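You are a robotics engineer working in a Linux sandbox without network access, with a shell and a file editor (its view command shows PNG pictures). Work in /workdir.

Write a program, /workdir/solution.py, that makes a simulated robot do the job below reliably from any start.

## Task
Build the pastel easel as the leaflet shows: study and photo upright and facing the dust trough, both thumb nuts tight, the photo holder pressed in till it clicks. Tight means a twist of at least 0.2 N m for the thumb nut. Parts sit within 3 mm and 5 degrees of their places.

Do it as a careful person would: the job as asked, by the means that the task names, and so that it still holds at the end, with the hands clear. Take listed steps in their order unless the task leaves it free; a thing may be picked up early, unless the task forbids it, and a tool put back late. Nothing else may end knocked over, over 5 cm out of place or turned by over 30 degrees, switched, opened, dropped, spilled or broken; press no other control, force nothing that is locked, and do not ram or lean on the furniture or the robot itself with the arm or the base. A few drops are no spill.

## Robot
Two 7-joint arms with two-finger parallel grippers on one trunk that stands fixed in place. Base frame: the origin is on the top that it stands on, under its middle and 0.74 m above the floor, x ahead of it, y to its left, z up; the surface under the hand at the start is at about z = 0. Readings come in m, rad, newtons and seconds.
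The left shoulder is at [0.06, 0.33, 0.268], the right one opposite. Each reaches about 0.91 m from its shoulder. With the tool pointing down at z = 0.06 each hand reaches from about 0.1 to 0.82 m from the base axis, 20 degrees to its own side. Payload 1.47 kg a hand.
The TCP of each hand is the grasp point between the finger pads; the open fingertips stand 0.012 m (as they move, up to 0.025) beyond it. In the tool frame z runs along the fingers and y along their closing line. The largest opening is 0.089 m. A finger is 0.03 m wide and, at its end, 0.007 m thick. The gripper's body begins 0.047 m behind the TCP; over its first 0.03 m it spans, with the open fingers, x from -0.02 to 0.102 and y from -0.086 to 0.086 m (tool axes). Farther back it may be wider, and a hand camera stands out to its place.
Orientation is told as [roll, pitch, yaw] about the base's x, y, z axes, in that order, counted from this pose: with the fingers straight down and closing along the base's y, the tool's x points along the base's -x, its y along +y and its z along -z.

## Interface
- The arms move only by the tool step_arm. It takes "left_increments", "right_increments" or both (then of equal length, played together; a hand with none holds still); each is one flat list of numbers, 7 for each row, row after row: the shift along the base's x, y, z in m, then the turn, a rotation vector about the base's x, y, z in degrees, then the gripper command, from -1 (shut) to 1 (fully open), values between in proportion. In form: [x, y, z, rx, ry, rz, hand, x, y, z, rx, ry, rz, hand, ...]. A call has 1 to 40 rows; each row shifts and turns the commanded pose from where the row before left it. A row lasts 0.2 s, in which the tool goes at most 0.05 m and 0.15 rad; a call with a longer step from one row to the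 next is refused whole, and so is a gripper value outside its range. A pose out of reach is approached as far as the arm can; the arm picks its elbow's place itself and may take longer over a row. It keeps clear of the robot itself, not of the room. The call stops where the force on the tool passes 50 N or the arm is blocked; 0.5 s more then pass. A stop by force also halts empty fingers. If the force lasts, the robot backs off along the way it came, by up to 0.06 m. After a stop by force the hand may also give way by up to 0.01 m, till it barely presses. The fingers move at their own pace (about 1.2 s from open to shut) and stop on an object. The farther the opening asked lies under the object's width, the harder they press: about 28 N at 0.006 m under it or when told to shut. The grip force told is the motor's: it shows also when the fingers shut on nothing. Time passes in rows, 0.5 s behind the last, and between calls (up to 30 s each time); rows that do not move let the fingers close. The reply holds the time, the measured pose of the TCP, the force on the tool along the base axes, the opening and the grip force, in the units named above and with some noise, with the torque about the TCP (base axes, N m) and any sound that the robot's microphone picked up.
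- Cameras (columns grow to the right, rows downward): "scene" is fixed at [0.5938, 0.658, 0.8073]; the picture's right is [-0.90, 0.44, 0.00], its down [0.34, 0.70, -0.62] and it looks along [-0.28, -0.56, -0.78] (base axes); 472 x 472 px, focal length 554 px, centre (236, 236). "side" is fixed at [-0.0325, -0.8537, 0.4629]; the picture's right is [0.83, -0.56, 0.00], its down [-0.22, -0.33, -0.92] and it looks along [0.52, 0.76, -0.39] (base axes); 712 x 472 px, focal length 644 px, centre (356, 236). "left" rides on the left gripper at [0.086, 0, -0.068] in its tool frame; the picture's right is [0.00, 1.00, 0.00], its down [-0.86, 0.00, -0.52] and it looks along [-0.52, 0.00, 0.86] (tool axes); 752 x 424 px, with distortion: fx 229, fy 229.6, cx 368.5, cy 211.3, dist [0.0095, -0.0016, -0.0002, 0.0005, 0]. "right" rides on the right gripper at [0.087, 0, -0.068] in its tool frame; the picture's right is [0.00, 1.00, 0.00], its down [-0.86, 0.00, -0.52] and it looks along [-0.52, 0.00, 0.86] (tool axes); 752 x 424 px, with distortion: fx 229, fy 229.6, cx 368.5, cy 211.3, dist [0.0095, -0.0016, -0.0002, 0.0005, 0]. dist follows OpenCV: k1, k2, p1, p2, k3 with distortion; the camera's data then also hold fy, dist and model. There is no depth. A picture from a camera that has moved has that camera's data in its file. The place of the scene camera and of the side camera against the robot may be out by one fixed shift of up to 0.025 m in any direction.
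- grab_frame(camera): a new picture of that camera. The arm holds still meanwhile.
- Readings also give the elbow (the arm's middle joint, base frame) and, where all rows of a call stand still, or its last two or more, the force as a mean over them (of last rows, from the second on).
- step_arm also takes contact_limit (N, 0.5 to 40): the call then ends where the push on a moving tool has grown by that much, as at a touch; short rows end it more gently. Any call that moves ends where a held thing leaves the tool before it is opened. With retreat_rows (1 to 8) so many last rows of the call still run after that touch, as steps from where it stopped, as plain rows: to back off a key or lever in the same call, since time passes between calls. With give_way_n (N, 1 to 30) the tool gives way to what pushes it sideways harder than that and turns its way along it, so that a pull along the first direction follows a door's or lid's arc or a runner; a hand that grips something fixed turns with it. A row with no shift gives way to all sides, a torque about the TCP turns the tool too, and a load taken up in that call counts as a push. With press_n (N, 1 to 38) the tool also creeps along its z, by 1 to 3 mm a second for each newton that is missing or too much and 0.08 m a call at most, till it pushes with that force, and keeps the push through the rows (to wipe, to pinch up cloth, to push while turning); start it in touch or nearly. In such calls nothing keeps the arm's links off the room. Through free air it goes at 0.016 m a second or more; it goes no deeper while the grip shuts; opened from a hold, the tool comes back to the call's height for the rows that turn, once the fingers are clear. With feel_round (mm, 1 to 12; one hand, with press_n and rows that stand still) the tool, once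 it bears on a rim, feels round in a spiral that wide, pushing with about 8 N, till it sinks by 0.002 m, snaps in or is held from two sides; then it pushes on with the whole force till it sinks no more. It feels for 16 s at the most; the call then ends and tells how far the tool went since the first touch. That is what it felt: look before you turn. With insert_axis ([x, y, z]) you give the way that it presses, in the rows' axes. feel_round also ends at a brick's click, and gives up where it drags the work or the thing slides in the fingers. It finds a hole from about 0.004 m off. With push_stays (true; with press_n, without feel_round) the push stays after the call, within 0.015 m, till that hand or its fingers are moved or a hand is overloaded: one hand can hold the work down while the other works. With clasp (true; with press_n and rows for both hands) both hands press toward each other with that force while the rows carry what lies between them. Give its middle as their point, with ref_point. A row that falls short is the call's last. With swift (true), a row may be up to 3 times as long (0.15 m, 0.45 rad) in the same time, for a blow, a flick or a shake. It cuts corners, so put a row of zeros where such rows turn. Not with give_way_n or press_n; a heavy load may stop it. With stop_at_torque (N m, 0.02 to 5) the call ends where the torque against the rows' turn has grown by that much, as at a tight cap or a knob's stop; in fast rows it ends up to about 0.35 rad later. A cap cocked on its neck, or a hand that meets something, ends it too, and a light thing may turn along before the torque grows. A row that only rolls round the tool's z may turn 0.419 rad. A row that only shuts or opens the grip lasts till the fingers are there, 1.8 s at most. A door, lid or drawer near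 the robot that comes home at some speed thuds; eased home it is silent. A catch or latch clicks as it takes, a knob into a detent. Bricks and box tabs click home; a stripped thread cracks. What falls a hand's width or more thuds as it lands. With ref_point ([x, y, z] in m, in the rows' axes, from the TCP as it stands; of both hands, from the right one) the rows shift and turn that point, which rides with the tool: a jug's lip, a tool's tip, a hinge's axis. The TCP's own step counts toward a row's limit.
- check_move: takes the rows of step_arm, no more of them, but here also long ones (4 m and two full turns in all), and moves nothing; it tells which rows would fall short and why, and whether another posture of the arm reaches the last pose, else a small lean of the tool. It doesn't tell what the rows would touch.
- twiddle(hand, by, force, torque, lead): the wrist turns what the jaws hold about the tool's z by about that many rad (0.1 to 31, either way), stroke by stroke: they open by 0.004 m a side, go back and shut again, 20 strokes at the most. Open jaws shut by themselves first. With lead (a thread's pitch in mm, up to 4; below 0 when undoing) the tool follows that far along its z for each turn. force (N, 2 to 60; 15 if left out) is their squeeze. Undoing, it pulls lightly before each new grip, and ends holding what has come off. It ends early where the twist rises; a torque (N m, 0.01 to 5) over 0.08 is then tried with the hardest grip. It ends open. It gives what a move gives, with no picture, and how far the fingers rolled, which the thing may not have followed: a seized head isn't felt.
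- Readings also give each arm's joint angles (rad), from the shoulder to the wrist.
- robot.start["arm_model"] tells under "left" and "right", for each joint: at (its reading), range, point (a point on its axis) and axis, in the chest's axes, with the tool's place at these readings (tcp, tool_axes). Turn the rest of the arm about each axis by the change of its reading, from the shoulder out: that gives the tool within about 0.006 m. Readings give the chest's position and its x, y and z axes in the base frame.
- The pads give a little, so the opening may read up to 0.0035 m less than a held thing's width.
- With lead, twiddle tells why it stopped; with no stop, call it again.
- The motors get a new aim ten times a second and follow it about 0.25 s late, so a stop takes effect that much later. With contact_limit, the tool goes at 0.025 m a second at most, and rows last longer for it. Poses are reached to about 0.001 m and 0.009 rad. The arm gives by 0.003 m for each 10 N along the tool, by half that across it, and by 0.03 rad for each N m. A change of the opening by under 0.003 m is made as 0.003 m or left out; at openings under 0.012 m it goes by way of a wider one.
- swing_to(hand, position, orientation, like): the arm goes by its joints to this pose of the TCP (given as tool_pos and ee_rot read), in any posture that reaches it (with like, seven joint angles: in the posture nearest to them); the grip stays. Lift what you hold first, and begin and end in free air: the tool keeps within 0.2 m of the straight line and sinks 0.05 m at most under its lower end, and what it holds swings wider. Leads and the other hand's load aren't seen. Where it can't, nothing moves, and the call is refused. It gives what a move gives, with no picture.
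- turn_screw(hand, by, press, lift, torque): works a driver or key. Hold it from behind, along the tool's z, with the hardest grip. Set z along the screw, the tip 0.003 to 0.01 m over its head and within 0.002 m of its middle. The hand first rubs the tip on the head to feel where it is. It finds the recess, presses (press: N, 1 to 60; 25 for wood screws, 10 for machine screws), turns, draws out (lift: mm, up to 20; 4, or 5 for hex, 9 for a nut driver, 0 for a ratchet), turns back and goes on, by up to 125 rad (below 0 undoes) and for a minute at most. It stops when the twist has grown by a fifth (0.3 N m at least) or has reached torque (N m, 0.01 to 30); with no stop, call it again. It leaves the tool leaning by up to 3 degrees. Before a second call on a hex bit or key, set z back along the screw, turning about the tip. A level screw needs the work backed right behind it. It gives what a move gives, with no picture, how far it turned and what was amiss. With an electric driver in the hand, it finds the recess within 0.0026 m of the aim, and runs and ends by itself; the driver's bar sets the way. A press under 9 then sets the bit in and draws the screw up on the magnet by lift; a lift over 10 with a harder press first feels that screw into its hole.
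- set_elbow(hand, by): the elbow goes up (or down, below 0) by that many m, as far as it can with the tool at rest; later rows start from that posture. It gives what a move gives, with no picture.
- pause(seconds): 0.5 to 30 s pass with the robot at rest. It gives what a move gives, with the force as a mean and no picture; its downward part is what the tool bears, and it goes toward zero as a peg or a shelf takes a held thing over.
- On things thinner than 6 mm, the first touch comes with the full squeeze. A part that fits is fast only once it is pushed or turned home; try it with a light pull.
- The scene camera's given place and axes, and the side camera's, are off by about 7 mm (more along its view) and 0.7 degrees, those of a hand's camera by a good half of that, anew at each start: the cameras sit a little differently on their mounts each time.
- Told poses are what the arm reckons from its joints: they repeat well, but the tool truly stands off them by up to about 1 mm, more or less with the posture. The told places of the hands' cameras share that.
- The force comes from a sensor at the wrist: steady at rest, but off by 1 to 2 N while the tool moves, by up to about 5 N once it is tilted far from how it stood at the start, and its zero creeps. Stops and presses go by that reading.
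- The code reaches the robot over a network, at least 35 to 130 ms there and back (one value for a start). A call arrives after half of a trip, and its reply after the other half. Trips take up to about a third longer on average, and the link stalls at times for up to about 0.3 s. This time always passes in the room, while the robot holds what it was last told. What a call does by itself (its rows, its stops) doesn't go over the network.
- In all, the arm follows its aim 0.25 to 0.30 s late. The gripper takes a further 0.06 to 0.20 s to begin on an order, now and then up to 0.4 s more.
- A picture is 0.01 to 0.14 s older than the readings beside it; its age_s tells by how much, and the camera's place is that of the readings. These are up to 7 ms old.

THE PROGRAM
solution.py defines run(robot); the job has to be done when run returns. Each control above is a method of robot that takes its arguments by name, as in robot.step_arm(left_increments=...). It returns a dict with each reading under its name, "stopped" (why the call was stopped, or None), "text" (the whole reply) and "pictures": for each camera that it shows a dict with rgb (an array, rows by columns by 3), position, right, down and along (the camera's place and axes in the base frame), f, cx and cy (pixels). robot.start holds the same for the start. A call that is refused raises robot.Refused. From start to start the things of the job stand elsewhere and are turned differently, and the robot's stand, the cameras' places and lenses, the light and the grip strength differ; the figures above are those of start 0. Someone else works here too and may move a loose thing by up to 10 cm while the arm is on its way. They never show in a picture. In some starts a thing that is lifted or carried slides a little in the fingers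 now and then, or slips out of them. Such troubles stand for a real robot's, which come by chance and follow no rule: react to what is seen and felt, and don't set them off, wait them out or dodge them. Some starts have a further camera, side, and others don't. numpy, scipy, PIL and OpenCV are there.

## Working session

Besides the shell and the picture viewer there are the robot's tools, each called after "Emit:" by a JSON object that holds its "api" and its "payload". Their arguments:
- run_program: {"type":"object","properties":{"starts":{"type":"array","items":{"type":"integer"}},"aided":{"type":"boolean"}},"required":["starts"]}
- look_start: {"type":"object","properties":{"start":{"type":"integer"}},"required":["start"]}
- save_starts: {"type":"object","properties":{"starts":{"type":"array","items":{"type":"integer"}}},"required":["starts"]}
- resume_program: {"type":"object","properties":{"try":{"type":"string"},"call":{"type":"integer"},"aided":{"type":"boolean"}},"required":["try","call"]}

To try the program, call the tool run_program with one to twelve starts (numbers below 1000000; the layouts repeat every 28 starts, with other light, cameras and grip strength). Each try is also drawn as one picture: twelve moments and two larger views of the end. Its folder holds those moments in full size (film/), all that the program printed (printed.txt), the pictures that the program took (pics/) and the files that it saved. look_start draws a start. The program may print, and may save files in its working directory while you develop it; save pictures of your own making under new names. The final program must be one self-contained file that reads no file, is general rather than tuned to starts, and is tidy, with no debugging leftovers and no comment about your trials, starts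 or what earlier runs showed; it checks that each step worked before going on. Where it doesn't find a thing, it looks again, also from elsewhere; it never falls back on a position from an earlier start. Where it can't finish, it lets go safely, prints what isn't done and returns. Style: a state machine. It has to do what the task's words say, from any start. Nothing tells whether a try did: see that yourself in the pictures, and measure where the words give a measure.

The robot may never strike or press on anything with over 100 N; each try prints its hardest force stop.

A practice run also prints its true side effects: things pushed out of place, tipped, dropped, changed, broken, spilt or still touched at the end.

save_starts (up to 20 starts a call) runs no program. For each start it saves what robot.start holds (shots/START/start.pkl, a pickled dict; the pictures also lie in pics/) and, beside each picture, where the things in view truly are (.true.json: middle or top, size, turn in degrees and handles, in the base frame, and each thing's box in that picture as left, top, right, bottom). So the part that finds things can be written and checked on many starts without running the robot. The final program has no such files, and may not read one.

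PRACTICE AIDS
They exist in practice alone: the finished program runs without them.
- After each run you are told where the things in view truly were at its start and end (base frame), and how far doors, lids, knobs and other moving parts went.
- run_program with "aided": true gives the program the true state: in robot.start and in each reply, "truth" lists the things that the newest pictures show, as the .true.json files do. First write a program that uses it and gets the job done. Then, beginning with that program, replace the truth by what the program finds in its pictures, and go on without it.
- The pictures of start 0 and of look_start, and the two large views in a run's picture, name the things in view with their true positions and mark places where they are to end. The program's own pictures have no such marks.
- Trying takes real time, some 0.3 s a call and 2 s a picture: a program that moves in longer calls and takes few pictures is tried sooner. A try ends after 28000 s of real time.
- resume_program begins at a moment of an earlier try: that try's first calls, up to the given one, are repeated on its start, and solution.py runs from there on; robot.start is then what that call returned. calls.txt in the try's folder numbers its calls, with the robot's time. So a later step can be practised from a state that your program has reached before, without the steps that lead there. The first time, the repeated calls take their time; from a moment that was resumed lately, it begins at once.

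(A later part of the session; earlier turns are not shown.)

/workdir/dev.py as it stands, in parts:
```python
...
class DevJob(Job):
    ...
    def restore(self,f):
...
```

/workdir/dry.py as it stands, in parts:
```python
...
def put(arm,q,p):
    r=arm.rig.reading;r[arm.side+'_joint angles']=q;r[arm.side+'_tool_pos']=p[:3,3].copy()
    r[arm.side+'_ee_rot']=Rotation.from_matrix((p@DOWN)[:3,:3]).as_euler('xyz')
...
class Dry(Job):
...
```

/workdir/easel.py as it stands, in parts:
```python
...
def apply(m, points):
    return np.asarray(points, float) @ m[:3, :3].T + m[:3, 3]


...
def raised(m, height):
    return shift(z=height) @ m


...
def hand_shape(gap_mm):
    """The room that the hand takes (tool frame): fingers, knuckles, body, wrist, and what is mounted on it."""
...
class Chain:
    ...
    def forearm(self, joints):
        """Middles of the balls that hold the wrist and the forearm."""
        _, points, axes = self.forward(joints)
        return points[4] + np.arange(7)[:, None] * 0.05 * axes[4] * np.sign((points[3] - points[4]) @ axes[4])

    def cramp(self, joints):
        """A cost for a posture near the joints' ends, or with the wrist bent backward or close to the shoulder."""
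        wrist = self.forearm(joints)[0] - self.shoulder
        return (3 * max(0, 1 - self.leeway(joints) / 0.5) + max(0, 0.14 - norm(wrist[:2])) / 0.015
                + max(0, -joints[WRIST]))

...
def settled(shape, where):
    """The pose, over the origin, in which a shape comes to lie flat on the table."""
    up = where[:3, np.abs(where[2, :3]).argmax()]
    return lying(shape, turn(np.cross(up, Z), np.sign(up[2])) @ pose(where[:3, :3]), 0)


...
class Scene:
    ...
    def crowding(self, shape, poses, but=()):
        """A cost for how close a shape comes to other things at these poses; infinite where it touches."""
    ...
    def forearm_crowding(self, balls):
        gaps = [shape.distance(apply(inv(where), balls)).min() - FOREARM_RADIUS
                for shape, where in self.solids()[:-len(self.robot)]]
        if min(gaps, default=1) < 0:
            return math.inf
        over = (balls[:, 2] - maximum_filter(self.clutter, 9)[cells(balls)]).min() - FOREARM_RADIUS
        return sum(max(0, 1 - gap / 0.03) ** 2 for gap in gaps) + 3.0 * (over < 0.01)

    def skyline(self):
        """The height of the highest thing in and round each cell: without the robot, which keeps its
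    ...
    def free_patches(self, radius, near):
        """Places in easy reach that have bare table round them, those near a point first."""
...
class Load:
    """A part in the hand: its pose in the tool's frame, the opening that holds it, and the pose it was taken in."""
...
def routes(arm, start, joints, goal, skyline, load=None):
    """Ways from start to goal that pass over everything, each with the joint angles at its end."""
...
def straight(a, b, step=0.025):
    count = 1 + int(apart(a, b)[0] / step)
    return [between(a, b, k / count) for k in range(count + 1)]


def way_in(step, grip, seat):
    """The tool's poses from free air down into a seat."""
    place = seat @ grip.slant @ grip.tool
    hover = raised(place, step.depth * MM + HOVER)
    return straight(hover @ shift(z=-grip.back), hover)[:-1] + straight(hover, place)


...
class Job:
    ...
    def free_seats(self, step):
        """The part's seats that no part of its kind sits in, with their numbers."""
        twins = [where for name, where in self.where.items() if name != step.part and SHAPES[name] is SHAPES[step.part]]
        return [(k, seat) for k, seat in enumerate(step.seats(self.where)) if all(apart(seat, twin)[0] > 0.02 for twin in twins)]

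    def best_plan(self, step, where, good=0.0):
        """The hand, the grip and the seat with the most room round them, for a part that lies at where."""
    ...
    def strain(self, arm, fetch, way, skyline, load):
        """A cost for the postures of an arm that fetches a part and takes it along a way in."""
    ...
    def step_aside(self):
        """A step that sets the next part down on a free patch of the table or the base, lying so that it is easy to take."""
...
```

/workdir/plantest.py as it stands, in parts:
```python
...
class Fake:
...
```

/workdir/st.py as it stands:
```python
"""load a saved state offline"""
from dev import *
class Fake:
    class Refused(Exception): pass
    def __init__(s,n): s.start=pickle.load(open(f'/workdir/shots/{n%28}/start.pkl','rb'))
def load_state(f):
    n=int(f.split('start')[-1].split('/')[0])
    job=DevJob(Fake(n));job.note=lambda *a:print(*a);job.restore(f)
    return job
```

```bash
cd /workdir && cat src/f_scene.py; cat dev.py
```

```text
# ---------------------------------------------------------------- what stands where

SHAPES = {'base': BASE, 'stand': STAND, 'rest': REST, 'post 1': POST, 'post 2': POST, 'ledge': LEDGE, 'study': STUDY,
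          'rail': RAIL, 'nut 1': NUT, 'nut 2': NUT, 'holder': HOLDER, 'photo': PHOTO, 'trough': TROUGH,
          'fork 1': FORK, 'fork 2': FORK, 'stick': STICK}
IN_STAND = {'post 1': at(-75, 5, 6), 'post 2': at(-15, 5, 6, 180), 'study': at(0, 74, 6), 'photo': at(58, 26, 14),
            'nut 1': at(30, -65, 26), 'nut 2': at(80, -65, 26), 'fork 1': at(-75, -60, 10), 'fork 2': at(-25, -60, 10)}
BATTENS = ('stick', 'trough', 'rail', 'ledge')
UPRIGHT, ON_SIDE, ON_END, UPSIDE_DOWN = np.eye(4), turn(X, 90 * DEG), turn(Y, 90 * DEG), turn(X, 180 * DEG)
ATTITUDES = {POST: [ON_SIDE, ON_END], FORK: [ON_SIDE, ON_END, UPRIGHT],
             HOLDER: [ON_SIDE, ON_END, UPRIGHT, UPSIDE_DOWN], NUT: [UPRIGHT, UPSIDE_DOWN], STUDY: [], PHOTO: []}
TRUNK = Shape([block((-120, 52), 104, (0, 110)), block((-120, 25), 70, (110, 800))], seen=False)
COLUMN = Shape([block(128, 76, (0, 20)), block(76, 128, (0, 20)), block(104, 104, (0, 330))], seen=False)
FOREARM_RADIUS = 0.055
HOVER = 0.045
CELL, CORNER, CELLS = 0.01, np.array([-0.3, -1.0]), (130, 200)


def cells(points):
    """The cells of the table's grid that points lie over."""
    index = np.clip(((points[..., :2] - CORNER) / CELL).astype(int), 0, np.array(CELLS) - 1)
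    return index[..., 0], index[..., 1]


def distance_between(a, where_a, b, where_b, most):
    """The distance between two shapes, or most where it is more than that."""
    b_in_a = inv(where_a) @ where_b
    if norm(apply(b_in_a, b.middle) - a.middle) > a.radius + b.radius + most:
        return most
    for shape, points in ((a, apply(b_in_a, b.wire)), (b, apply(inv(b_in_a), a.coarse))):
        points = points[((points > shape.lo - most) & (points < shape.hi + most)).all(1)]
        if len(points):
            most = min(most, shape.distance(points).min())
    return most


def tipped(shape, where, angle):
    """A lying shape's pose with one end raised."""
    middle = shift(*apply(where, shape.middle))
    length = where[:3, np.argmax(shape.hi - shape.lo)]
    return middle @ turn(np.cross(Z, length), angle) @ inv(middle) @ where


def settled(shape, where):
    """The pose, over the origin, in which a shape comes to lie flat on the table."""
    up = where[:3, np.abs(where[2, :3]).argmax()]
    return lying(shape, turn(np.cross(up, Z), np.sign(up[2])) @ pose(where[:3, :3]), 0)


def look_alikes(shape, where):
    """Poses that are easily taken for that of a lying shape: end for end, or propped on something low."""
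    middle, rise = shift(*apply(where, shape.hull[0].mean(0))), 6.5 * MM
    props = [raised(turn(axis, rise / shape.radius), rise) for axis in itertools.product((-1, 0, 1), (-1, 0, 1), [0])]
    return [middle @ change @ inv(middle) @ where for change in [turn(Z, math.pi)] + props]


def groove_shade(where, views, known):
    """How much darker than the face beside it a post's groove looks; middling if no view shows that face."""
    lines = apply(where, np.stack(np.broadcast_arrays(13, np.c_[[-9, -2, 0, 2, 9]], np.arange(35, 160, 5)), -1) * MM)
    shades = []
    for view in views:
        if unit(apply(inv(where), view.camera[:3, 3]) - POST.middle)[0] > 0.3:
            light = tone(view.sample(view.project(lines)))[..., 2]
            shades += list((light[[0, 4]].min(0) - light[1:4].min(0))[view.shows(lines[2], known)])
    return np.median(shades) if len(shades) > 8 else 0.35 - 0.03 * where[2, 0]


def flat(shape, where):
    """Whether a shape lies level on the table, or on the battens' rest."""
    lowest = apply(where, shape.coarse)[:, 2].min() / MM
    return np.abs(where[2, :3]).max() > math.cos(0.3 * DEG) and min(abs(lowest), abs(lowest - REST_TOP)) < 0.3


def resting(shape, where):
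    """A body that may shift and turn on what it lies flat on; one that does not lie flat may also rise and tilt,
    but for a roll that its shape would not show."""
    tilt = 8 if shape is HOLDER else 2.5
    roll = 0.05 if shape in (TROUGH, STICK) else tilt
    return loose(shape, where, (3, 3, 0.02, 0.01, 0.01, 3) if flat(shape, where) else (3, 3, 3, roll, tilt, 3))


class Scene:
    """Where the kit's things are believed to be, and how high other things stand on the table."""

    def __init__(self, rig):
        self.where, self.tables = {}, {}
        self.riders = {'base': [], 'stand': list(IN_STAND)}
        self.clutter, self.bare = np.zeros(CELLS), np.ones(CELLS, bool)
        self.robot = [(TRUNK, np.eye(4))] + [(COLUMN, shift(*arm.chain.shoulder[:2])) for arm in rig.arms]

    def bodies(self, but=()):
        return [Body(SHAPES[name], where) for name, where in self.where.items() if name not in but]

    def take(self, name):
        """Takes a part out of the scene, and returns where it was."""
        for riders in self.riders.values():
            if name in riders:
                riders.remove(name)
        return self.where.pop(name, None)

    def assembly(self, name, place, spread, play):
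        """The base or the stand at a place with the parts on it, as bodies that move as one,
        each with so much of its play."""
        whole = Freedom(spread, place)
        bodies = {name: Body(SHAPES[name], place, whole)}
        for rider in self.riders[name]:
            where = place @ (IN_STAND[rider] if name == 'stand' else inv(self.where[name]) @ self.where[rider])
            own = (0.4, 0.4, 0.2, 0.6, 0.6, 2) if SHAPES[rider] is POST else (1, 1, 0.5, 0.5, 0.5, 0.7)
            bodies[rider] = Body(SHAPES[rider], where, Freedom(np.array(own) * play, where), whole)
        return bodies

    def find(self, name, views, guesses=(), **window):
        """Looks for a thing in pictures, and returns it as fitted bodies by name: the base and the stand with
        their parts. A part that has been handled may lie on any side, and on the table, the stand or the base."""
        shape, known = SHAPES[name], self.bodies([name, *self.riders.get(name, ())])
        attitudes = ATTITUDES.get(shape, [UPRIGHT])
        floors = [REST_TOP / 2] if name in BATTENS else [0] + [STAND_TOP + 2] * bool(guesses)
        lyings = [lying(shape, attitude, floor * MM) for attitude in attitudes for floor in floors]
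        places = Chart(views, known, self.tables, **window).candidates(shape, lyings, 2 + len(lyings) // 2) if lyings else []
        if name in self.riders:
            groups = [self.assembly(name, place @ at(0, 0, 0, yaw), (4, 4, 0.02, 0.01, 0.01, 2), 0.1)
                      for place in places for yaw in (0, 180)]
            return best_fit(groups, views, known)
        if name in BATTENS:
            places = ([shift(z=side * REST_TOP / 2 * MM) @ place for place in places for side in (-1, 1)]
                      + [tipped(shape, place, pitch * DEG) for place in places for pitch in (0, -5, 5)])
        if shape is POST:
            halfway = [raised(place, STAND_TOP * MM - apply(place, shape.middle)[2]) for place in places[:3]]
            places += [tipped(shape, place, pitch * DEG) for place in halfway for pitch in (-10, 10)]
        odds = [1.15 if flat(shape, place) else 1 for place in places] + [1.35] * len(guesses)
        groups = [{name: resting(shape, place)} for place in places + list(guesses)]
        best_fit(groups, views, known)
        best = groups[np.argmax([group[name].evidence.sum() * odd for group, odd in zip(groups, odds)])]
        if guesses and lyings and name not in BATTENS and best[name].support < 0.62:
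            rivals = [{name: resting(shape, place)} for place in look_alikes(shape, best[name].pose)]
            best_fit(rivals, views, known)
            best = max([best] + rivals, key=lambda group: group[name].support + 0.07 * (group is best))
        if shape is POST and best[name].pose[2, 2] < 0.9:
            rolled = max((best[name].pose @ at(0, 0, 0, yaw) for yaw in (0, 90, 180, 270)), key=lambda p: groove_shade(p, views, known))
            best = best_fit([{name: resting(shape, rolled)}], views, known)
        return best

    def map_clutter(self, views):
        """Notes how high unknown things stand. Table counts as bare only if nothing ever stood there,
        since the kit's things may hide others."""
        ground = lattice([CORNER, CORNER + CELL * np.array(CELLS)], CELL, 0.0)
        self.clutter, bare = clutter_heights(views, self.bodies(), self.tables, ground)
        self.bare &= bare & (self.skyline()[0] < 2 * MM)

    def solids(self, but=()):
        return [(body.shape, body.prior) for body in self.bodies(but)] + self.robot

    def crowding(self, shape, poses, but=()):
        """A cost for how close a shape comes to other things at these poses; infinite where it touches."""
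        gaps = [min(distance_between(shape, p, *solid, 0.02) for p in poses) for solid in self.solids(but)]
        points = np.concatenate([apply(p, shape.coarse) for p in poses])
        if min(*gaps, points[:, 2].min()) < 0.5 * MM:
            return math.inf
        cost = sum((1 - gap / 0.02) ** 2 for gap in gaps)
        for reach, penalty in ((1, 4.0), (3, 2.0)):
            cost += penalty * bool((points[:, 2] < maximum_filter(self.clutter, reach)[cells(points)]).any())
        return cost

    def forearm_crowding(self, balls):
        gaps = [shape.distance(apply(inv(where), balls)).min() - FOREARM_RADIUS
                for shape, where in self.solids()[:-len(self.robot)]]
        if min(gaps, default=1) < 0:
            return math.inf
        over = (balls[:, 2] - maximum_filter(self.clutter, 9)[cells(balls)]).min() - FOREARM_RADIUS
        return sum(max(0, 1 - gap / 0.03) ** 2 for gap in gaps) + 3.0 * (over < 0.01)

    def skyline(self):
        """The height of the highest thing in and round each cell: without the robot, which keeps its
        hands clear of itself, and with it."""
        heights, layers = self.clutter.copy(), []
        for solids in (self.solids()[:-len(self.robot)], self.robot):
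            for shape, where in solids:
                points = apply(where, shape.bulk)
                np.maximum.at(heights, cells(points), points[:, 2])
            layers.append(maximum_filter(heights, 5))
        return layers

    def free_patches(self, radius, near):
        """Places in easy reach that have bare table round them, those near a point first."""
        room = distance_transform_edt((self.skyline()[1] < 2 * MM) & cv2.medianBlur(np.uint8(self.bare), 5).astype(bool)) * CELL
        places = CORNER + (np.stack(np.indices(CELLS), -1) + 0.5) * CELL
        merit = np.minimum(room - radius, 0.05) - 0.06 * np.linalg.norm(places - near[:2], axis=-1)
        reachable = ((places > (0.22, -0.55)) & (places < (0.5, 0.55))).all(-1)
        merit[(room < radius) | ~reachable] = -1
        while merit.max() > -1:
            patch = places[np.unravel_index(merit.argmax(), CELLS)]
            merit[np.linalg.norm(places - patch, axis=-1) < 0.15] = -1
            yield np.append(patch, 0)


@dataclasses.dataclass
class Load:
    """A part in the hand: its pose in the tool's frame, the opening that holds it, and the pose it was taken in."""
    name: str
    where: np.ndarray
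    width: float = 0.0
    taken: np.ndarray = None
    gauged: bool = False


def clear_heights(poses, skyline, load=None):
    """For each pose of the tool: the height at which the open hand and its load, even if that has slid,
    pass over everything."""
    riders = [hand_shape(89).coarse] + ([apply(load.where, SHAPES[load.name].coarse)] if load else [])
    lacking = []
    for points, heights, margin in zip(riders, skyline, (0.02, HOVER)):
        swept = np.array([apply(p, points) for p in poses])
        lacking.append((np.maximum(heights[cells(swept)], BASE_TOP * MM) + margin - swept[..., 2]).max(1))
    return np.array([p[2, 3] for p in poses]) + np.max(lacking, 0)


def routes(arm, start, joints, goal, skyline, load=None):
    """Ways from start to goal that pass over everything, each with the joint angles at its end."""
    for arc in arm.chain.arcs(start, goal):
        needed = maximum_filter(clear_heights(arc, skyline, load), 3)
        needed = np.minimum(np.maximum.accumulate(needed), np.maximum.accumulate(needed[::-1])[::-1])
        way = [shift(z=max(0, z - p[2, 3])) @ p for p, z in zip(arc, needed)] + [goal]
        postures = arm.chain.follow(joints, way) if needed.max() < 0.55 else None
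        if postures:
            yield way, postures[-1]
"""dev helpers: truth -> poses, logging"""
import sys,os,time,pickle,traceback
sys.path.insert(0,'/workdir')
from easel import *
import easel
from dv import draw,fmt,fo,sheet
TN={'easel base':'base','grooved post':'post','hand rest fork':'fork','mounted sunset study':'study','ledge rail':'ledge','top rail':'rail','small photo card':'photo','dust trough':'trough','red hand rest stick':'stick','thumb nut':'nut','photo holder':'holder','grey batten rest':'rest','grey parts stand':'stand'}
def truth_where(truth,stand=True):
    out={}
    for t in truth:
        n=TN.get(t['name'])
        if n is None: continue
        if n in('post','fork','nut'): n+=' 2' if n+' 1' in out else ' 1'
        sh=SHAPES[n];c=np.array(t['centre'])
        T=shift(*c)@turn(Z,t['yaw']*DEG)
        if n=='holder' and t['tilt']>60: T=T@turn(X,90*DEG)
        if n in('stand','rest'): T[2,3]=0;out[n]=T
        else: out[n]=T@shift(*-sh.middle)
    if 'stand' in out and stand:
        for n,T in IN_STAND.items(): out[n]=out['stand']@T
    return out
def truth_all(start):
    import json,glob
    seen={}
    for f in glob.glob(f'/workdir/shots/{start%28}/pics/*.true.json'):
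        for t in json.load(open(f))['things']: seen[(t['name'],tuple(t['centre']))]=t
    return list(seen.values())
def fill(where):
    if 'stand' not in where:
        where['stand']=level(where['study'])@inv(IN_STAND['study']); where['stand'][2,3]=0
        for n,T in IN_STAND.items(): where[n]=where['stand']@T
    return where
def truth_clutter(truth):
    c=np.zeros(CELLS)
    for t in truth:
        if t['name'] in TN or 'size' not in t: continue
        sx,sy,sz=t['size'];g=np.stack(np.meshgrid(np.arange(-sx/2,sx/2+.004,.004),np.arange(-sy/2,sy/2+.004,.004),[0]),-1).reshape(-1,3)
        P=apply(shift(*t['centre'])@turn(Z,t['yaw']*DEG),g);h=np.full(len(P),t['foot_top_z'][1])
        if 'leaflet' in t['name']:
            s=np.sign(turn(Z,t['yaw']*DEG)[:2,1]@np.array(t['centre'][:2])); h=h*np.clip((s*g[:,1]+sy/2)/0.09,0,1)
        np.maximum.at(c,cells(P),h)
    return c

np.set_printoptions(precision=3,suppress=True,linewidth=160)
class DevJob(Job):
    n=0;truth=None;calls=0;aided=False
    def __init__(self,robot):
        for side in ('left','right'): robot.start.setdefault('pictures',{}).setdefault(side,dict(right=X,down=Y,along=Z,position=[0,0,0]))
        Job.__init__(self,robot)
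        self.truth=robot.start.get('truth');self.seen={}
        for name in ('step_arm','grab_frame','check_move','twiddle','pause','swing_to','set_elbow'):
            if hasattr(robot,name): setattr(robot,name,self.spy(name,getattr(robot,name)))
    def spy(self,name,f):
        def g(**k):
            self.calls+=1
            r=f(**k)
            if name=='grab_frame':
                self.truth=r.get('truth')
                for t in self.truth or []: self.seen[(t['name'],tuple(t['centre']))]=t
            if name=='check_move' and 'fall short' in r['text']: self.note('   check_move:',r['text'][:330].replace('\n',' '))
            heard=[t for t in r['text'].split('\n') if 'heard' in t]
            if heard: self.note('   HEARD',heard)
            if r.get('stopped') and 'as much as was asked' not in r['stopped']: self.note('   STOPPED',r['stopped'])
            return r
        return g
    def note(self,*a):
        with open('log.txt','a') as f: print(f"[{self.rig.reading['time_s']:.0f}]",*a,file=f)
    def err(self,name,b,view):
        c=[t for t in self.truth or [] if TN.get(t['name'])==name.split()[0]]
        if not c: return ''
        w=b.world(view);m=apply(w,b.shape.middle);t=min(c,key=lambda t:norm(m-t['centre']))
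        R=level(view.tool@DOWN@turn(Z,math.pi))[:3,:3] if view.tool is not None else np.eye(3)
        return f"err {np.round((m-t['centre'])@R/MM,1)} yaw {wrap(2*(heading(w)-t['yaw']*DEG))/2/DEG:.1f} tilt {math.acos(min(1,w[2,2]))/DEG:.1f}/{t['tilt']}"
    def show(self,tag,bodies,views):
        self.n+=1
        import re
        names=re.findall(r'[a-z]+(?: \d)?',tag) if tag!='cal' else ['base']
        self.note(f'  fit {self.n}',*[f'\n      {"*" if b.held else " "}{nm:7s} sup {b.support:.2f} n {b.tally[:,1].sum():3.0f} {np.round(b.tally[:,0]/np.maximum(b.tally[:,1],1),2) if 1<len(views)<4 else ""} off {np.round(fo(b.freedoms[0].offset),1)} {self.err(nm,b,views[-1])}' for nm,b in zip(names,bodies)])
        os.makedirs('fits',exist_ok=True)
        pickle.dump((names,[(b.prior,b.pose,b.held) for b in bodies],dict(self.where),[(v.rgb.astype(np.uint8),v.told,v.focal,v.centre,v.dist,v.mount.offset,v.tool,v.gap) for v in views],self.truth),open(f'fits/{self.n:03d}.pkl','wb'))
    def miss(self,text):
        arm=self.active
        if not arm.load: return self.note('  ',text,arm.pose[:3,3],arm.force)
        rel=inv(self.seat@self.choice.grip.slant)@arm.pose@arm.load.where
        self.note('  ',text,np.round(rel[:3,3]/MM,1),np.round(rotvec(rel)/DEG,1),arm.force,arm.read('ft_torque'),arm.gap)
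    def found(self,name,bodies,views):
        b=bodies[name];self.n+=1
        old,self.truth=self.truth,(list(self.seen.values()) if not self.surveyed else self.truth)
        self.note('  found',name,f'fit {self.n} sup {b.support:.2f} seen {b.seen}',fmt(b.pose),self.err(name,b,views[-1]));self.truth=old
        if self.surveyed:
            self.n-=1;self.show(' '.join(bodies),list(bodies.values()),views)
    def checked(self,name,body,place):
        rel=inv(place)@body.pose
        self.note('CHECK',name,round(body.support,2),np.round(rel[:3,3]/MM,1),np.round(rotvec(rel)/DEG,1))
    def report(self):
        Job.report(self);self.note('REPORT',[s.part for s in self.steps])
    def enter(self,state):
        self.note('==',state.name,self.steps[0].part if self.steps else '','call',self.calls)
        os.makedirs('states',exist_ok=True)
        c=self.choice;sc=self.scene
        d=dict(state=state.name,steps=[s.part for s in self.steps],choice=c and (c.arm.side,c.grip,c.seat),riders=sc.riders,where=self.where,active=self.active and self.active.side,clutter=sc.clutter,bare=sc.bare,
               arms={a.side:(a.chain,a.mount,a.grip,a.load,a.aim) for a in self.rig.arms},eyes={a.side:a.eye for a in self.rig.arms},tables={a.side:sc.tables.get(a.mount) for a in self.rig.arms},joints={a.side:a.joints for a in self.rig.arms},setbacks=[str(s) for s in self.setbacks],origin=self.origin,regrips=self.regrips,calls=self.calls,n=self.n,time=self.rig.reading['time_s'])
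        pickle.dump(d,open(f'states/{self.calls:04d}_{state.name}.pkl','wb'))
    def restore(self,f):
        d=pickle.load(open(f,'rb'));sc=self.scene;self.surveyed=True
        self.where.update(d['where']);self.active=d['active'] and getattr(self.rig,d['active']);sc.clutter=d['clutter']
        if 'riders' in d:
            for k in sc.riders: sc.riders[k][:]=d['riders'][k]
            sc.bare=d['bare'];self.origin=d['origin'];self.regrips=d['regrips'];self.setbacks=[Setback(s) for s in d['setbacks']]
        self.steps=[s for s in STEPS if s.part in d['steps']];self.calls=d['calls'];self.n=d['n']
        if d['choice']: self.choice=Plan(getattr(self.rig,d['choice'][0]),*d['choice'][1:])
        for a in self.rig.arms: a.chain,a.mount,a.grip,a.load,a.aim=d['arms'][a.side]
        for a in self.rig.arms: a.eye=d.get('eyes',{}).get(a.side,a.eye)
        for a in self.rig.arms: sc.tables[a.mount]=d.get('tables',{}).get(a.side)
        self.saved=d
        return State[d['state']]
def main(robot,resume=None):
    job=DevJob(robot)
    try: job.run(job.restore(resume) if resume else State.SURVEY)
    except Exception:
        job.note('CRASH',traceback.format_exc());raise
```

```bash
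cd /workdir && cat dry.py; cat src/e_arm.py
```

```text
"""kinematic dry run: dry.py START[:x,y,yaw of holder] ...  (uses tmp/survN.pkl when there)"""
from dev import *
from st import Fake
import types
class B:
    seen=True;gone=False
    def __init__(s,p=None,shape=None): s.pose=p;s.shape=shape
def put(arm,q,p):
    r=arm.rig.reading;r[arm.side+'_joint angles']=q;r[arm.side+'_tool_pos']=p[:3,3].copy()
    r[arm.side+'_ee_rot']=Rotation.from_matrix((p@DOWN)[:3,:3]).as_euler('xyz')
def fine(a,way):
    out=[]
    for b in way:
        d,t=apart(a,b);n=1+int(max(d/0.03,t/0.15));out+=[between(a,b,(k+1)/n) for k in range(n)];a=b
    return out
def move(arm,*way,**k):
    if way:
        q=arm.chain.follow(arm.joints,fine(arm.aim,way))
        if not q: return 'unreachable'
        arm.rig.job.rows+=len(arm.rows(way,k.get('pace',0.045),1))+3
        put(arm,q[-1],way[-1]);arm.aim=way[-1]
    c=arm.rig.job.choice
    arm.rig.reading[arm.side+'_finger_gap']=max((arm.grip+1)/2*FULL_GAP,c.grip.width if c and arm.grip==-1 else 0)
def raise_elbow(arm):
    q=arm.joints
    if abs(q[4])<0.3: return
    for _ in range(60):
        tool,pts,ax=arm.chain.forward(q);J=np.vstack([np.cross(ax,tool[:3,3]-pts).T,ax.T]);n=np.linalg.svd(J)[2][-1]*0.04
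        h=[arm.chain.forward(q+s*n)[1][3,2] for s in(-1,0,1)]
        if np.argmax(h)==1: break
        r=arm.chain.follow(q+n*(np.argmax(h)-1),[arm.aim])
        if not r: break
        q=r[0]
    put(arm,q,arm.aim)
def swing(arm,goal):
    q=np.array(EASY_POSTURE);q=arm.chain.follow(q,fine(arm.chain.forward(q)[0],[goal]))[-1];put(arm,q,goal);arm.aim=goal;arm.rig.job.out.append('swing')
Arm.swing=swing
Body.seen=True;Body.gone=False;easel.fit=lambda *a,**k:None
Arm.move=move;Arm.raise_elbow=raise_elbow;Arm.look=lambda a:None
Arm.can_follow=lambda a,way:bool(a.chain.follow(a.joints,fine(a.aim,way)))
class Dry(Job):
    rows=0
    def note(s,*a):
        if a[0]=='plan': s.out+=[f"{a[1].replace(' ','')}{'' if s.step.depth else '>'}:{a[2]:.1f}{a[3][0]}{a[4]}"]*bool(a[2]>2 or a[1]=='holder' or os.environ.get('ALL'))
        elif a[0] in('SETBACK','UNWIND','BANNED'): s.out.append('['+(s.step.part if s.steps else '')+' '+' '.join(map(str,a[:1] if a[0]=='UNWIND' else a)).replace('SETBACK ','').replace('there is ','')+']')
    def enter(s,st): pass
    def miss(s,t): pass
    def locate(s,*a,**k): return True
    def refine(s,bodies,*a,**k): return {n:B() for n in bodies}
    def has_slid(s,v): return False
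    def ways_slid(s,v): return np.zeros((1,3)),s.arm.load.taken[None],np.zeros(1)
    def press(s):
        top=s.where["holder"]@shift(z=HOLDER.hi[2]);a=s.send_either([raised(top@at(0,0,0,yaw)@DOWN,fingertip(0)+0.025) for yaw in(90,270)]);a.go(raised(a.aim,-0.025));a.go(raised(a.aim,0.025));return State.CHECK
    def held(s,v): return B(s.arm.load.where)
    def lower(s,line,h,pace,limit):
        s.active.go(raised(line,max(h,0)));s.rig.clicked=True;return max(h,0)
    def search(s): return State.PLAN
    def tighten(s):
        s.rig.call=lambda *a,**k:dict(text='fingers rolled: 38.0',stopped='the twist at the wrist rose to the torque asked for')
        a=s.arm;r=Job.tighten(s);s.out.append(f"T{a.side[0]}{s.arm.side[0]}{s.arm.chain.polar(s.seat)[1]:.2f}/{s.rig.other(s.arm).chain.polar(s.seat)[1]:.2f}");return r
    def check(s):
        frame=s.where['base']@at(0,15,320)
        s.send_either([s.aloft(frame@at(0,0,0,yaw)@DOWN) for yaw in(90,50,130)])
        s.steps.pop(0);s.begin_step();return State.PLAN if s.steps else State.FINISH
    def report(s): s.out.append('DONE' if not s.steps else 'FAILED '+s.step.part)
def make(n):
    job=Dry(Fake(n));job.rig.job=job;job.out=[];job.surveyed=True;job.rig.reading=dict(job.rig.reading);t=truth_all(n)
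    if os.path.exists(f'tmp/surv{n}.pkl'):
        w,job.scene.clutter,job.scene.bare=pickle.load(open(f'tmp/surv{n}.pkl','rb'));job.where.update(w)
        W=truth_where(t)
        if 'holder' in W: job.where['holder']=W['holder']
    else:
        job.where.update(fill(truth_where(t)));job.scene.clutter=truth_clutter(t)
        job.scene.bare[35:95,45:155]=True
    job.park(job.rig.right);job.park(job.rig.left)
    return job
def skip_to(job,part):
    while job.step.part!=part:
        s=job.steps.pop(0);seat=job.free_seats(s)[0][1];job.scene.take(s.part);job.where[s.part]=raised(seat,-7*MM*(s.part in NUTS));job.built.append(s.part)
if __name__=='__main__':
    for a in sys.argv[1:]:
        t0=time.time();job=make(int(a))
        if os.environ.get('ONLY'): skip_to(job,os.environ['ONLY']);job.steps[:]=job.steps[:1];job.out.append(str(job.where[job.step.part][:2,3].round(2)))
        job.run(State.PLAN)
        print(a,' '.join(job.out)[:300],job.out[-1],f'rows {job.rows} {time.time()-t0:.0f}s',flush=True)


# ---------------------------------------------------------------- the arms

ELBOW, FOREARM, WRIST = 3, 4, 5
EASY_POSTURE = [0.0, -0.44, 0.0, 1.82, 0.0, 1.76, 0.0]


class Setback(Exception):
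    """A step did not go as it should."""


class NoWay(Setback):
    """An arm cannot get to where it is wanted."""


class Lost(Setback):
    """A thing is not where it was thought to be."""


def hand_pose(position, yaw, lean=(0, 0, 0)):
    """A tool pose: fingers down, turned by yaw, then leant by a rotation vector."""
    return shift(*position) @ turn(lean, 1) @ turn(Z, yaw) @ DOWN


class Chain:
    """An arm's joints, to foresee its posture along a way."""

    def __init__(self, model, chest):
        self.zero, self.limits = np.array(model['at']), np.array(model['range'])
        self.points = apply(chest, model['point'])
        self.axes = unit(np.array(model['axis']) @ chest[:3, :3].T)
        self.tool = chest @ pose(Rotation.from_matrix(np.array(model['tool_axes']).T).as_matrix(), model['tcp'])
        self.shoulder = self.points[0]

    def forward(self, joints):
        """The tool's pose, and a point and the axis of each joint."""
        rot, pos = np.eye(3), np.zeros(3)
        points, axes = np.empty((7, 3)), np.empty((7, 3))
        for k, (point, axis, angle) in enumerate(zip(self.points, self.axes, joints - self.zero)):
            points[k], axes[k] = rot @ point + pos, rot @ axis
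            rot = rot @ cv2.Rodrigues(axis * angle)[0]
            pos = points[k] - rot @ point
        return pose(rot, pos) @ self.tool, points, axes

    def follow(self, joints, way):
        """The joint angles at each pose of a way, moving them as little as may be; None if out of reach."""
        out = []
        for goal in way:
            for _ in range(12):
                tool, points, axes = self.forward(joints)
                miss = np.concatenate([goal[:3, 3] - tool[:3, 3], cv2.Rodrigues(goal[:3, :3] @ tool[:3, :3].T)[0][:, 0]])
                if norm(miss[:3]) < 2 * MM and norm(miss[3:]) < 0.01:
                    break
                jacobian = np.vstack([np.cross(axes, tool[:3, 3] - points).T, axes.T])
                for _ in range(2):
                    change = jacobian.T @ np.linalg.solve(jacobian @ jacobian.T + 1e-4 * np.eye(6), miss)
                    if joints[ELBOW] < self.limits[ELBOW, 1] or change[ELBOW] < 0:
                        break
                    jacobian[:, ELBOW] = 0
                joints = joints + change * min(1.0, 0.4 / np.abs(change).max())
                joints[ELBOW] = min(joints[ELBOW], self.limits[ELBOW, 1])
            else:
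                return None
            if self.leeway(joints) < 0:
                return None
            out.append(joints)
        return out

    def leeway(self, joints):
        """The least angle left to a joint's end; the elbow may fold up fully."""
        left = np.minimum(joints - self.limits[:, 0], self.limits[:, 1] - joints)
        left[ELBOW] = joints[ELBOW] - self.limits[ELBOW, 0] - 0.2
        return float(left.min())

    def forearm(self, joints):
        """Middles of the balls that hold the wrist and the forearm."""
        _, points, axes = self.forward(joints)
        return points[4] + np.arange(7)[:, None] * 0.05 * axes[4] * np.sign((points[3] - points[4]) @ axes[4])

    def cramp(self, joints):
        """A cost for a posture near the joints' ends, or with the wrist bent backward or close to the shoulder."""
        wrist = self.forearm(joints)[0] - self.shoulder
        return (3 * max(0, 1 - self.leeway(joints) / 0.5) + max(0, 0.14 - norm(wrist[:2])) / 0.015
                + max(0, -joints[WRIST]))

    def polar(self, tool):
        """A pose as bearing and distance from the shoulder, height, yaw and lean."""
        x, y, _ = tool[:3, 3] - self.shoulder
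        lean = unit(np.cross(-Z, tool[:3, 2])) * math.acos(np.clip(-tool[2, 2], -1, 1))
        yaw = heading(turn(lean, -1) @ tool @ DOWN)
        return np.array([math.atan2(y, x), math.hypot(x, y), tool[2, 3], yaw, lean[0], lean[1]])

    def arcs(self, start, goal):
        """Ways round the shoulder from start to goal: the wrist turns the short way or the long way,
        and evenly or while the hand bows out from the trunk."""
        a, b = self.polar(start), self.polar(goal)
        short = wrap(b[3] - b[0] - a[3] + a[0])
        for bow, wrist in itertools.product((0, 0.12), (short, short - math.copysign(2 * math.pi, short))):
            b[3] = a[3] + b[0] - a[0] + wrist
            d = np.abs(b - a)
            count = 1 + int(max(math.hypot(d[0] * max(a[1], b[1]), d[1]) / 0.03, (d[3] + norm(d[4:])) / 0.14))
            arc = [hand_pose((self.shoulder[0] + r * math.cos(bearing), self.shoulder[1] + r * math.sin(bearing), z),
                             yaw, (lx, ly, 0)) for bearing, r, z, yaw, lx, ly in np.linspace(a, b, count + 1)]
            out = np.arange(0, bow, 0.03)
            yield [shift(x) @ start for x in out] + [shift(bow) @ p for p in arc] + [shift(x) @ goal for x in out[::-1]]


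class Arm:
    """One arm with its hand and camera."""

    def __init__(self, rig, side):
        self.rig, self.side = rig, side
        self.sign = 1 if side == 'left' else -1
        start = rig.reading
        chest = pose(np.array(start['chest axes']).T, start['chest position'])
        self.chain = Chain(rig.robot.start['arm_model'][side], chest)
        picture = start['pictures'][side]
        axes = Rotation.from_matrix(np.array([picture['right'], picture['down'], picture['along']]).T).as_matrix()
        self.eye = inv(self.pose) @ pose(axes, picture['position'])
        self.mount = Freedom((5, 5, 5, 0.6, 0.6, 0.6))
        self.grip = 1.0
        self.load = None
        self.aim = self.pose

    def read(self, name):
        return np.array(self.rig.reading[f'{self.side}_{name}'], float)

    @property
    def pose(self):
        return pose(Rotation.from_euler('xyz', self.read('ee_rot')).as_matrix(), self.read('tool_pos')) @ DOWN

    @property
    def gap(self):
        return float(self.read('finger_gap'))

    @property
    def joints(self):
        return self.read('joint angles')

    @property
    def force(self):
        return self.read('ft_force')

    def rows(self, way, pace, still):
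        """The rows of step_arm that lead along a way of poses, at pace m a row at most."""
        rows, here = [], self.aim
        for goal in way:
            distance, angle = apart(goal, here)
            count = max(1, math.ceil(max(distance / pace, angle / 0.145) - 1e-6))
            step = np.concatenate([goal[:3, 3] - here[:3, 3], rotvec(goal @ inv(here)) / DEG]) / count
            rows += [[*map(float, step), self.grip]] * count
            here = goal
        return rows + [[0.0] * 6 + [self.grip]] * still

    def move(self, *way, pace=0.045, still=1, **options):
        """Goes along a way; returns why it was stopped, or None. The rows count from the commanded pose,
        which the readings scatter about, so it is kept as the aim."""
        rows, start, stopped = self.rows(way, pace, still), self.aim, None
        for k in range(0, len(rows), 40):
            flat = [x for row in rows[k:k + 40] for x in row]
            stopped = stopped or self.rig.call('step_arm', **{f'{self.side}_increments': flat}, **options)['stopped']
        self.aim = (start, *way)[-1]
        if stopped:
            line = unit(self.aim[:3, 3] - start[:3, 3])
            self.aim = pose(self.aim[:3, :3], start[:3, 3] + line * ((self.pose[:3, 3] - start[:3, 3]) @ line))
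            self.aim = self.aim if self.near(self.aim, 2 * MM) else self.pose
        elif self.near(self.aim, 2 * MM):
            self.aim = between(self.aim, self.pose, 0.15)
        if self.load and self.grip == -1 and not self.holds():
            raise Setback(f'the {self.load.name} has left the fingers')
        return stopped

    def go(self, *way, **options):
        """A move that has to get through; an arm that lags gets time, and then one correction."""
        stopped = self.move(*way, **options)
        if not stopped and not self.near(way[-1], 3 * MM):
            self.move(still=4)
            self.aim = self.pose
            stopped = self.move(way[-1], **options)
        if stopped or not self.near(way[-1], 4 * MM):
            self.aim = self.pose
            raise Setback(stopped or 'the arm fell short')

    def try_to(self, goal, **options):
        """Goes as far toward a pose as the arm gets."""
        self.move(goal, still=2, **options)
        if not self.near(goal, 3 * MM):
            self.aim = self.pose

    def near(self, goal, tolerance):
        distance, angle = apart(goal, self.pose)
        return distance < tolerance and angle < 10 * tolerance

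    def holds(self):
        return bool(self.load) and self.gap > self.load.width - max(1.2 * MM, 0.2 * self.load.width)

    def raise_elbow(self):
        """Long turns of the wrist let the elbow sink sideways; this sets it up again."""
        if abs(self.joints[FOREARM]) > 0.3:
            self.rig.call('set_elbow', hand=self.side, by=0.3)
            self.aim = self.pose

    def swing(self, goal):
        """Goes by the joints to a pose, in the easy posture."""
        angles = Rotation.from_matrix((goal @ DOWN)[:3, :3]).as_euler('xyz')
        self.rig.call('swing_to', hand=self.side, position=goal[:3, 3].tolist(), orientation=angles.tolist(), like=EASY_POSTURE)
        self.aim = self.pose

    def can_follow(self, way):
        """Asks the robot whether it can go along a way."""
        picks = np.unique(np.linspace(0, len(way) - 1, min(len(way), 40)).round().astype(int))
        rows, here = [], self.aim
        for goal in (way[k] for k in picks):
            rows += [*map(float, goal[:3, 3] - here[:3, 3]), *map(float, rotvec(goal @ inv(here)) / DEG), self.grip]
            here = goal
        return 'fall short' not in self.rig.robot.check_move(**{f'{self.side}_increments': rows})['text']

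    def set_gap(self, gap):
        self.grip = float(np.clip(2 * gap / FULL_GAP - 1, -1, 1))
        self.move()

    def look(self):
        picture = self.rig.robot.grab_frame(camera=self.side)['pictures'][self.side]
        return View(picture, self.pose, self.gap, self.eye, self.mount)


class Rig:
    """The robot, with its latest reading."""

    def __init__(self, robot):
        self.robot, self.reading = robot, robot.start
        self.clicked = False
        self.left, self.right = Arm(self, 'left'), Arm(self, 'right')
        self.arms = self.left, self.right

    def call(self, name, **arguments):
        self.reading = getattr(self.robot, name)(**arguments)
        self.clicked |= bool(re.search(r'heard.*(snap|click)', self.reading['text']))
        return self.reading

    def other(self, arm):
        return self.right if arm is self.left else self.left
```

```bash
cd /workdir && cat > t_plan52.py <<'E'
from dry import *
job=Dry(Fake(24));job.rig.job=job;job.out=[];job.rig.reading=dict(job.rig.reading)
st=DevJob.restore(job,'runs/027_start52/states/0146_PLAN.pkl')
for a in job.rig.arms: put(a,job.saved['joints'][a.side],a.aim)
w=job.where['post 2'];print(np.round(w,3),apply(w,POST.middle),np.round(job.where['base'],3))
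sc=job.scene
laid=settled(POST,w);print(np.round(laid,3))
print('patches',list(itertools.islice(sc.free_patches(POST.radius,apply(w,POST.middle)),3)),POST.radius)
t=time.time();aside=job.step_aside();spots=aside.seats(0);print('spots',len(spots),time.time()-t,len(aside.grips))
for g in aside.grips:
    hand,pick=hand_shape(round(g.opening/MM)),w@g.tool
    c=sc.crowding(hand,straight(raised(pick,.2),pick),['post 2'])
    if c<math.inf: print(np.round(pick[:3,3],3),round(g.cost,1),round(c,1),np.round(pick[:3,2],2),[bool(next(routes(a,a.aim,a.joints,pick,sc.skyline()),None)) for a in job.rig.arms])
E
timeout 550 python t_plan52.py 2>&1 | tail -50
```

```text
[[ 0.025 -0.456 -0.89   0.209]
 [ 0.02   0.89  -0.455  0.062]
 [ 1.    -0.006  0.031  0.042]
 [ 0.     0.     0.     1.   ]] [0.122 0.017 0.045] [[-0.97   0.244  0.002  0.255]
 [-0.244 -0.97   0.     0.094]
 [ 0.002 -0.     1.    -0.   ]
 [ 0.     0.     0.     1.   ]]
[[ 0.    -0.456 -0.89   0.087]
 [ 0.     0.89  -0.456  0.045]
 [ 1.    -0.     0.     0.013]
 [ 0.     0.     0.     1.   ]]
patches [] 0.09984487968844472
spots 2 0.3634934425354004 70
[0.143 0.028 0.062] 0.4 0.5 [-0.02 -0.02 -1.  ] [True, True]
[0.163 0.038 0.061] 1.6 0.5 [-0.02 -0.02 -1.  ] [True, True]
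[0.143 0.027 0.063] 0.8 1.1 [ 0.07  0.03 -1.  ] [True, True]
[0.163 0.038 0.062] 2.0 0.9 [ 0.07  0.03 -1.  ] [True, True]
[0.123 0.018 0.064] 0.4 1.0 [-0.12 -0.07 -0.99] [True, True]
[0.144 0.028 0.063] 0.8 0.4 [-0.12 -0.07 -0.99] [True, True]
[0.164 0.038 0.062] 2.0 0.4 [-0.12 -0.07 -0.99] [True, True]
[0.125 0.018 0.066] 1.3 0.4 [-0.33 -0.17 -0.93] [True, True]
[0.105 0.008 0.067] 1.7 0.9 [-0.33 -0.17 -0.93] [True, True]
[0.145 0.029 0.065] 1.7 0.4 [-0.33 -0.17 -0.93] [True, True]
[0.166 0.039 0.065] 3.0 0.4 [-0.33 -0.17 -0.93] [True, True]
[0.128 0.02  0.066] 2.7 0.3 [-0.59 -0.31 -0.75] [True, True]
[0.107 0.009 0.067] 3.1 0.1 [-0.59 -0.31 -0.75] [True, True]
[0.148 0.03  0.066] 3.1 0.4 [-0.59 -0.31 -0.75] [True, True]
[0.169 0.041 0.065] 4.3 0.7 [-0.59 -0.31 -0.75] [True, True]
[0.123 0.017 0.062] 0.0 0.4 [-0.02 -0.02 -1.  ] [True, True]
[0.143 0.028 0.062] 0.4 0.4 [-0.02 -0.02 -1.  ] [True, True]
[0.102 0.007 0.063] 0.4 0.8 [-0.02 -0.02 -1.  ] [True, True]
[0.163 0.038 0.061] 1.6 0.4 [-0.02 -0.02 -1.  ] [True, True]
[0.123 0.018 0.064] 0.4 0.4 [-0.12 -0.07 -0.99] [True, True]
[0.144 0.028 0.063] 0.8 0.4 [-0.12 -0.07 -0.99] [True, True]
[0.103 0.007 0.065] 0.8 0.5 [-0.12 -0.07 -0.99] [True, True]
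[0.164 0.038 0.062] 2.0 0.4 [-0.12 -0.07 -0.99] [True, True]
[0.122 0.017 0.064] 0.4 0.3 [ 0.07  0.03 -1.  ] [True, True]
[0.143 0.027 0.063] 0.8 0.4 [ 0.07  0.03 -1.  ] [True, True]
[0.102 0.007 0.065] 0.8 1.1 [ 0.07  0.03 -1.  ] [True, True]
[0.163 0.038 0.062] 2.0 0.4 [ 0.07  0.03 -1.  ] [True, True]
[0.125 0.018 0.066] 1.3 0.4 [-0.33 -0.17 -0.93] [True, True]
[0.145 0.029 0.065] 1.7 0.4 [-0.33 -0.17 -0.93] [True, True]
[0.105 0.008 0.067] 1.7 0.2 [-0.33 -0.17 -0.93] [True, True]
[0.166 0.039 0.065] 3.0 0.4 [-0.33 -0.17 -0.93] [True, True]
[0.128 0.02  0.066] 2.7 0.3 [-0.59 -0.31 -0.75] [True, True]
[0.148 0.03  0.066] 3.1 0.4 [-0.59 -0.31 -0.75] [True, True]
[0.107 0.009 0.067] 3.1 0.3 [-0.59 -0.31 -0.75] [True, True]
[0.169 0.041 0.065] 4.3 0.7 [-0.59 -0.31 -0.75] [True, True]
```

View /workdir/runs/027_start52/film.png

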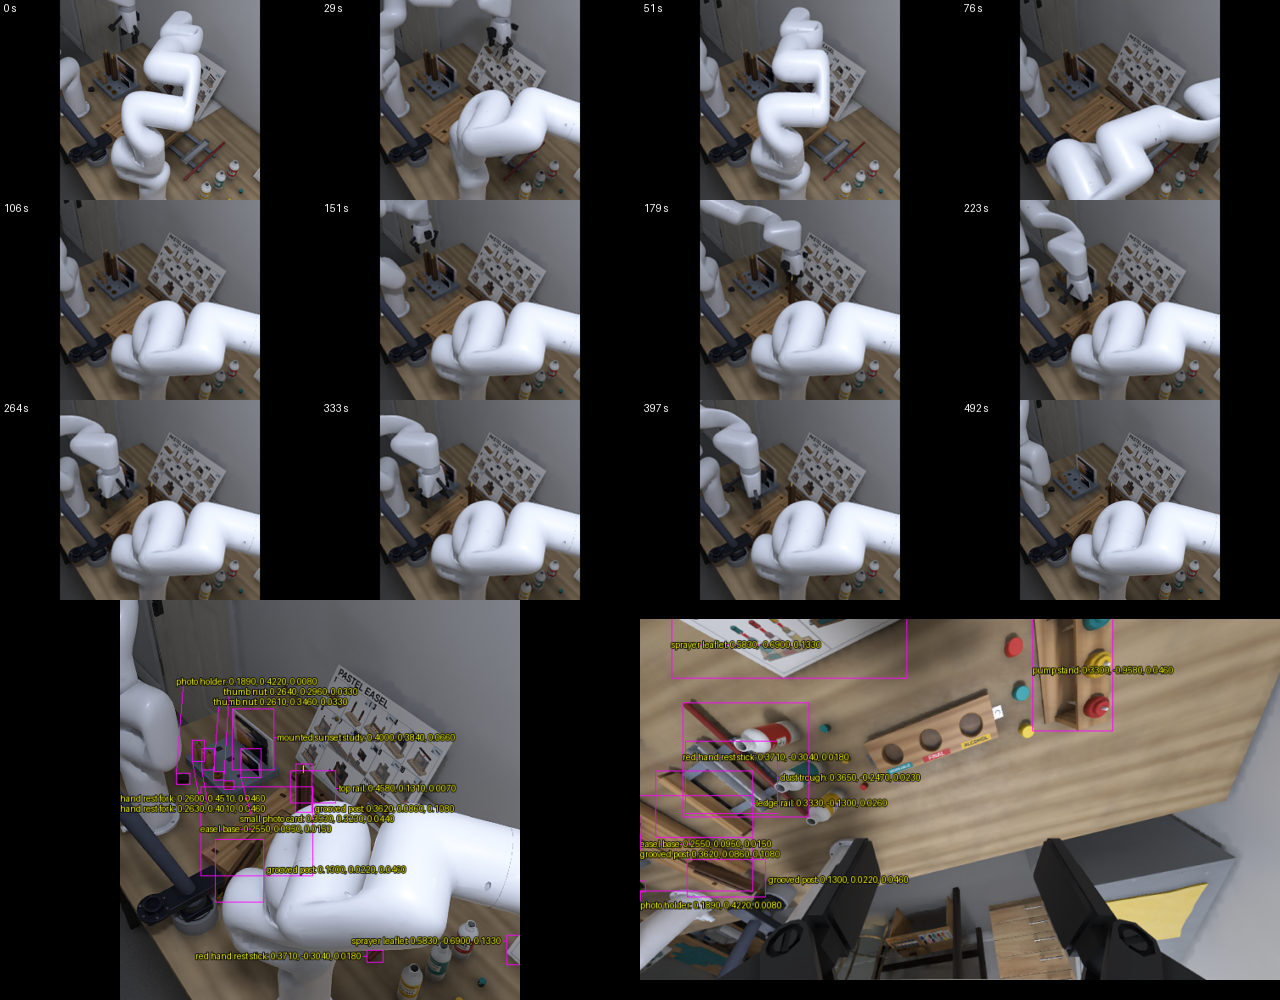

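```bash
cd /workdir && cat > t_plan52.py <<'E'
from dry import *
job=Dry(Fake(24));job.rig.job=job;job.out=[];job.rig.reading=dict(job.rig.reading)
st=DevJob.restore(job,'runs/027_start52/states/0146_PLAN.pkl')
for a in job.rig.arms: put(a,job.saved['joints'][a.side],a.aim)
w=job.where['post 2']
sc=job.scene
aside=job.step_aside();spots=aside.seats(0)
for s in spots: print(np.round(s,3))
print(job.free_seats(aside))
n=0
for g in aside.grips:
    hand,pick=hand_shape(round(g.opening/MM)),w@g.tool
    c=sc.crowding(hand,straight(raised(pick,.2),pick),['post 2'])
    if c<math.inf and n<8:
        n+=1
        for s in spots:
            way=way_in(aside,g,s);a=job.rig.left
            f=next(routes(a,a.aim,a.joints,pick,sc.skyline()),None)
            print(round(g.cost,1),round(sc.crowding(hand,way,['post 2']),1),job.strain(a,f,way,sc.skyline(),Load('post 2',inv(g.tool))),a.chain.cramp(f[1]),sc.forearm_crowding(a.chain.forearm(f[1])))
d=job.best_plan(aside,w);print(d.cost)
print(job.best_plan(job.step,w).cost)
E
timeout 550 python t_plan52.py 2>&1 | tail -50
```

```text
[[-0.     0.456  0.89   0.157]
 [-0.    -0.89   0.456  0.093]
 [ 1.    -0.     0.     0.043]
 [ 0.     0.     0.     1.   ]]
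[[-0.     0.952  0.307  0.214]
 [-0.    -0.307  0.952  0.044]
 [ 1.    -0.     0.     0.043]
 [ 0.     0.     0.     1.   ]]
[(0, array([[-0.   ,  0.456,  0.89 ,  0.157],
       [-0.   , -0.89 ,  0.456,  0.093],
       [ 1.   , -0.   ,  0.   ,  0.043],
       [ 0.   ,  0.   ,  0.   ,  1.   ]])), (1, array([[-0.   ,  0.952,  0.307,  0.214],
       [-0.   , -0.307,  0.952,  0.044],
       [ 1.   , -0.   ,  0.   ,  0.043],
       [ 0.   ,  0.   ,  0.   ,  1.   ]]))]
0.4 0.4 inf 0.0 0.0
0.4 0.4 inf 0.0 0.0
1.6 0.5 inf 0.0 0.0
1.6 0.4 inf 0.0 0.0
0.8 0.4 inf 0.0 0.0
0.8 0.4 inf 0.0 0.0
2.0 0.4 inf 0.0 0.0
2.0 0.4 inf 0.0 0.0
0.4 0.4 inf 0.0 0.0
0.4 0.4 inf 0.0 0.0
0.8 0.4 inf 0.0 0.0
0.8 0.4 inf 0.0 0.0
2.0 0.5 inf 0.0 0.0
2.0 0.4 inf 0.0 0.0
1.3 0.4 inf 0.0 0.0
1.3 0.4 inf 0.0 0.0
inf
inf
```

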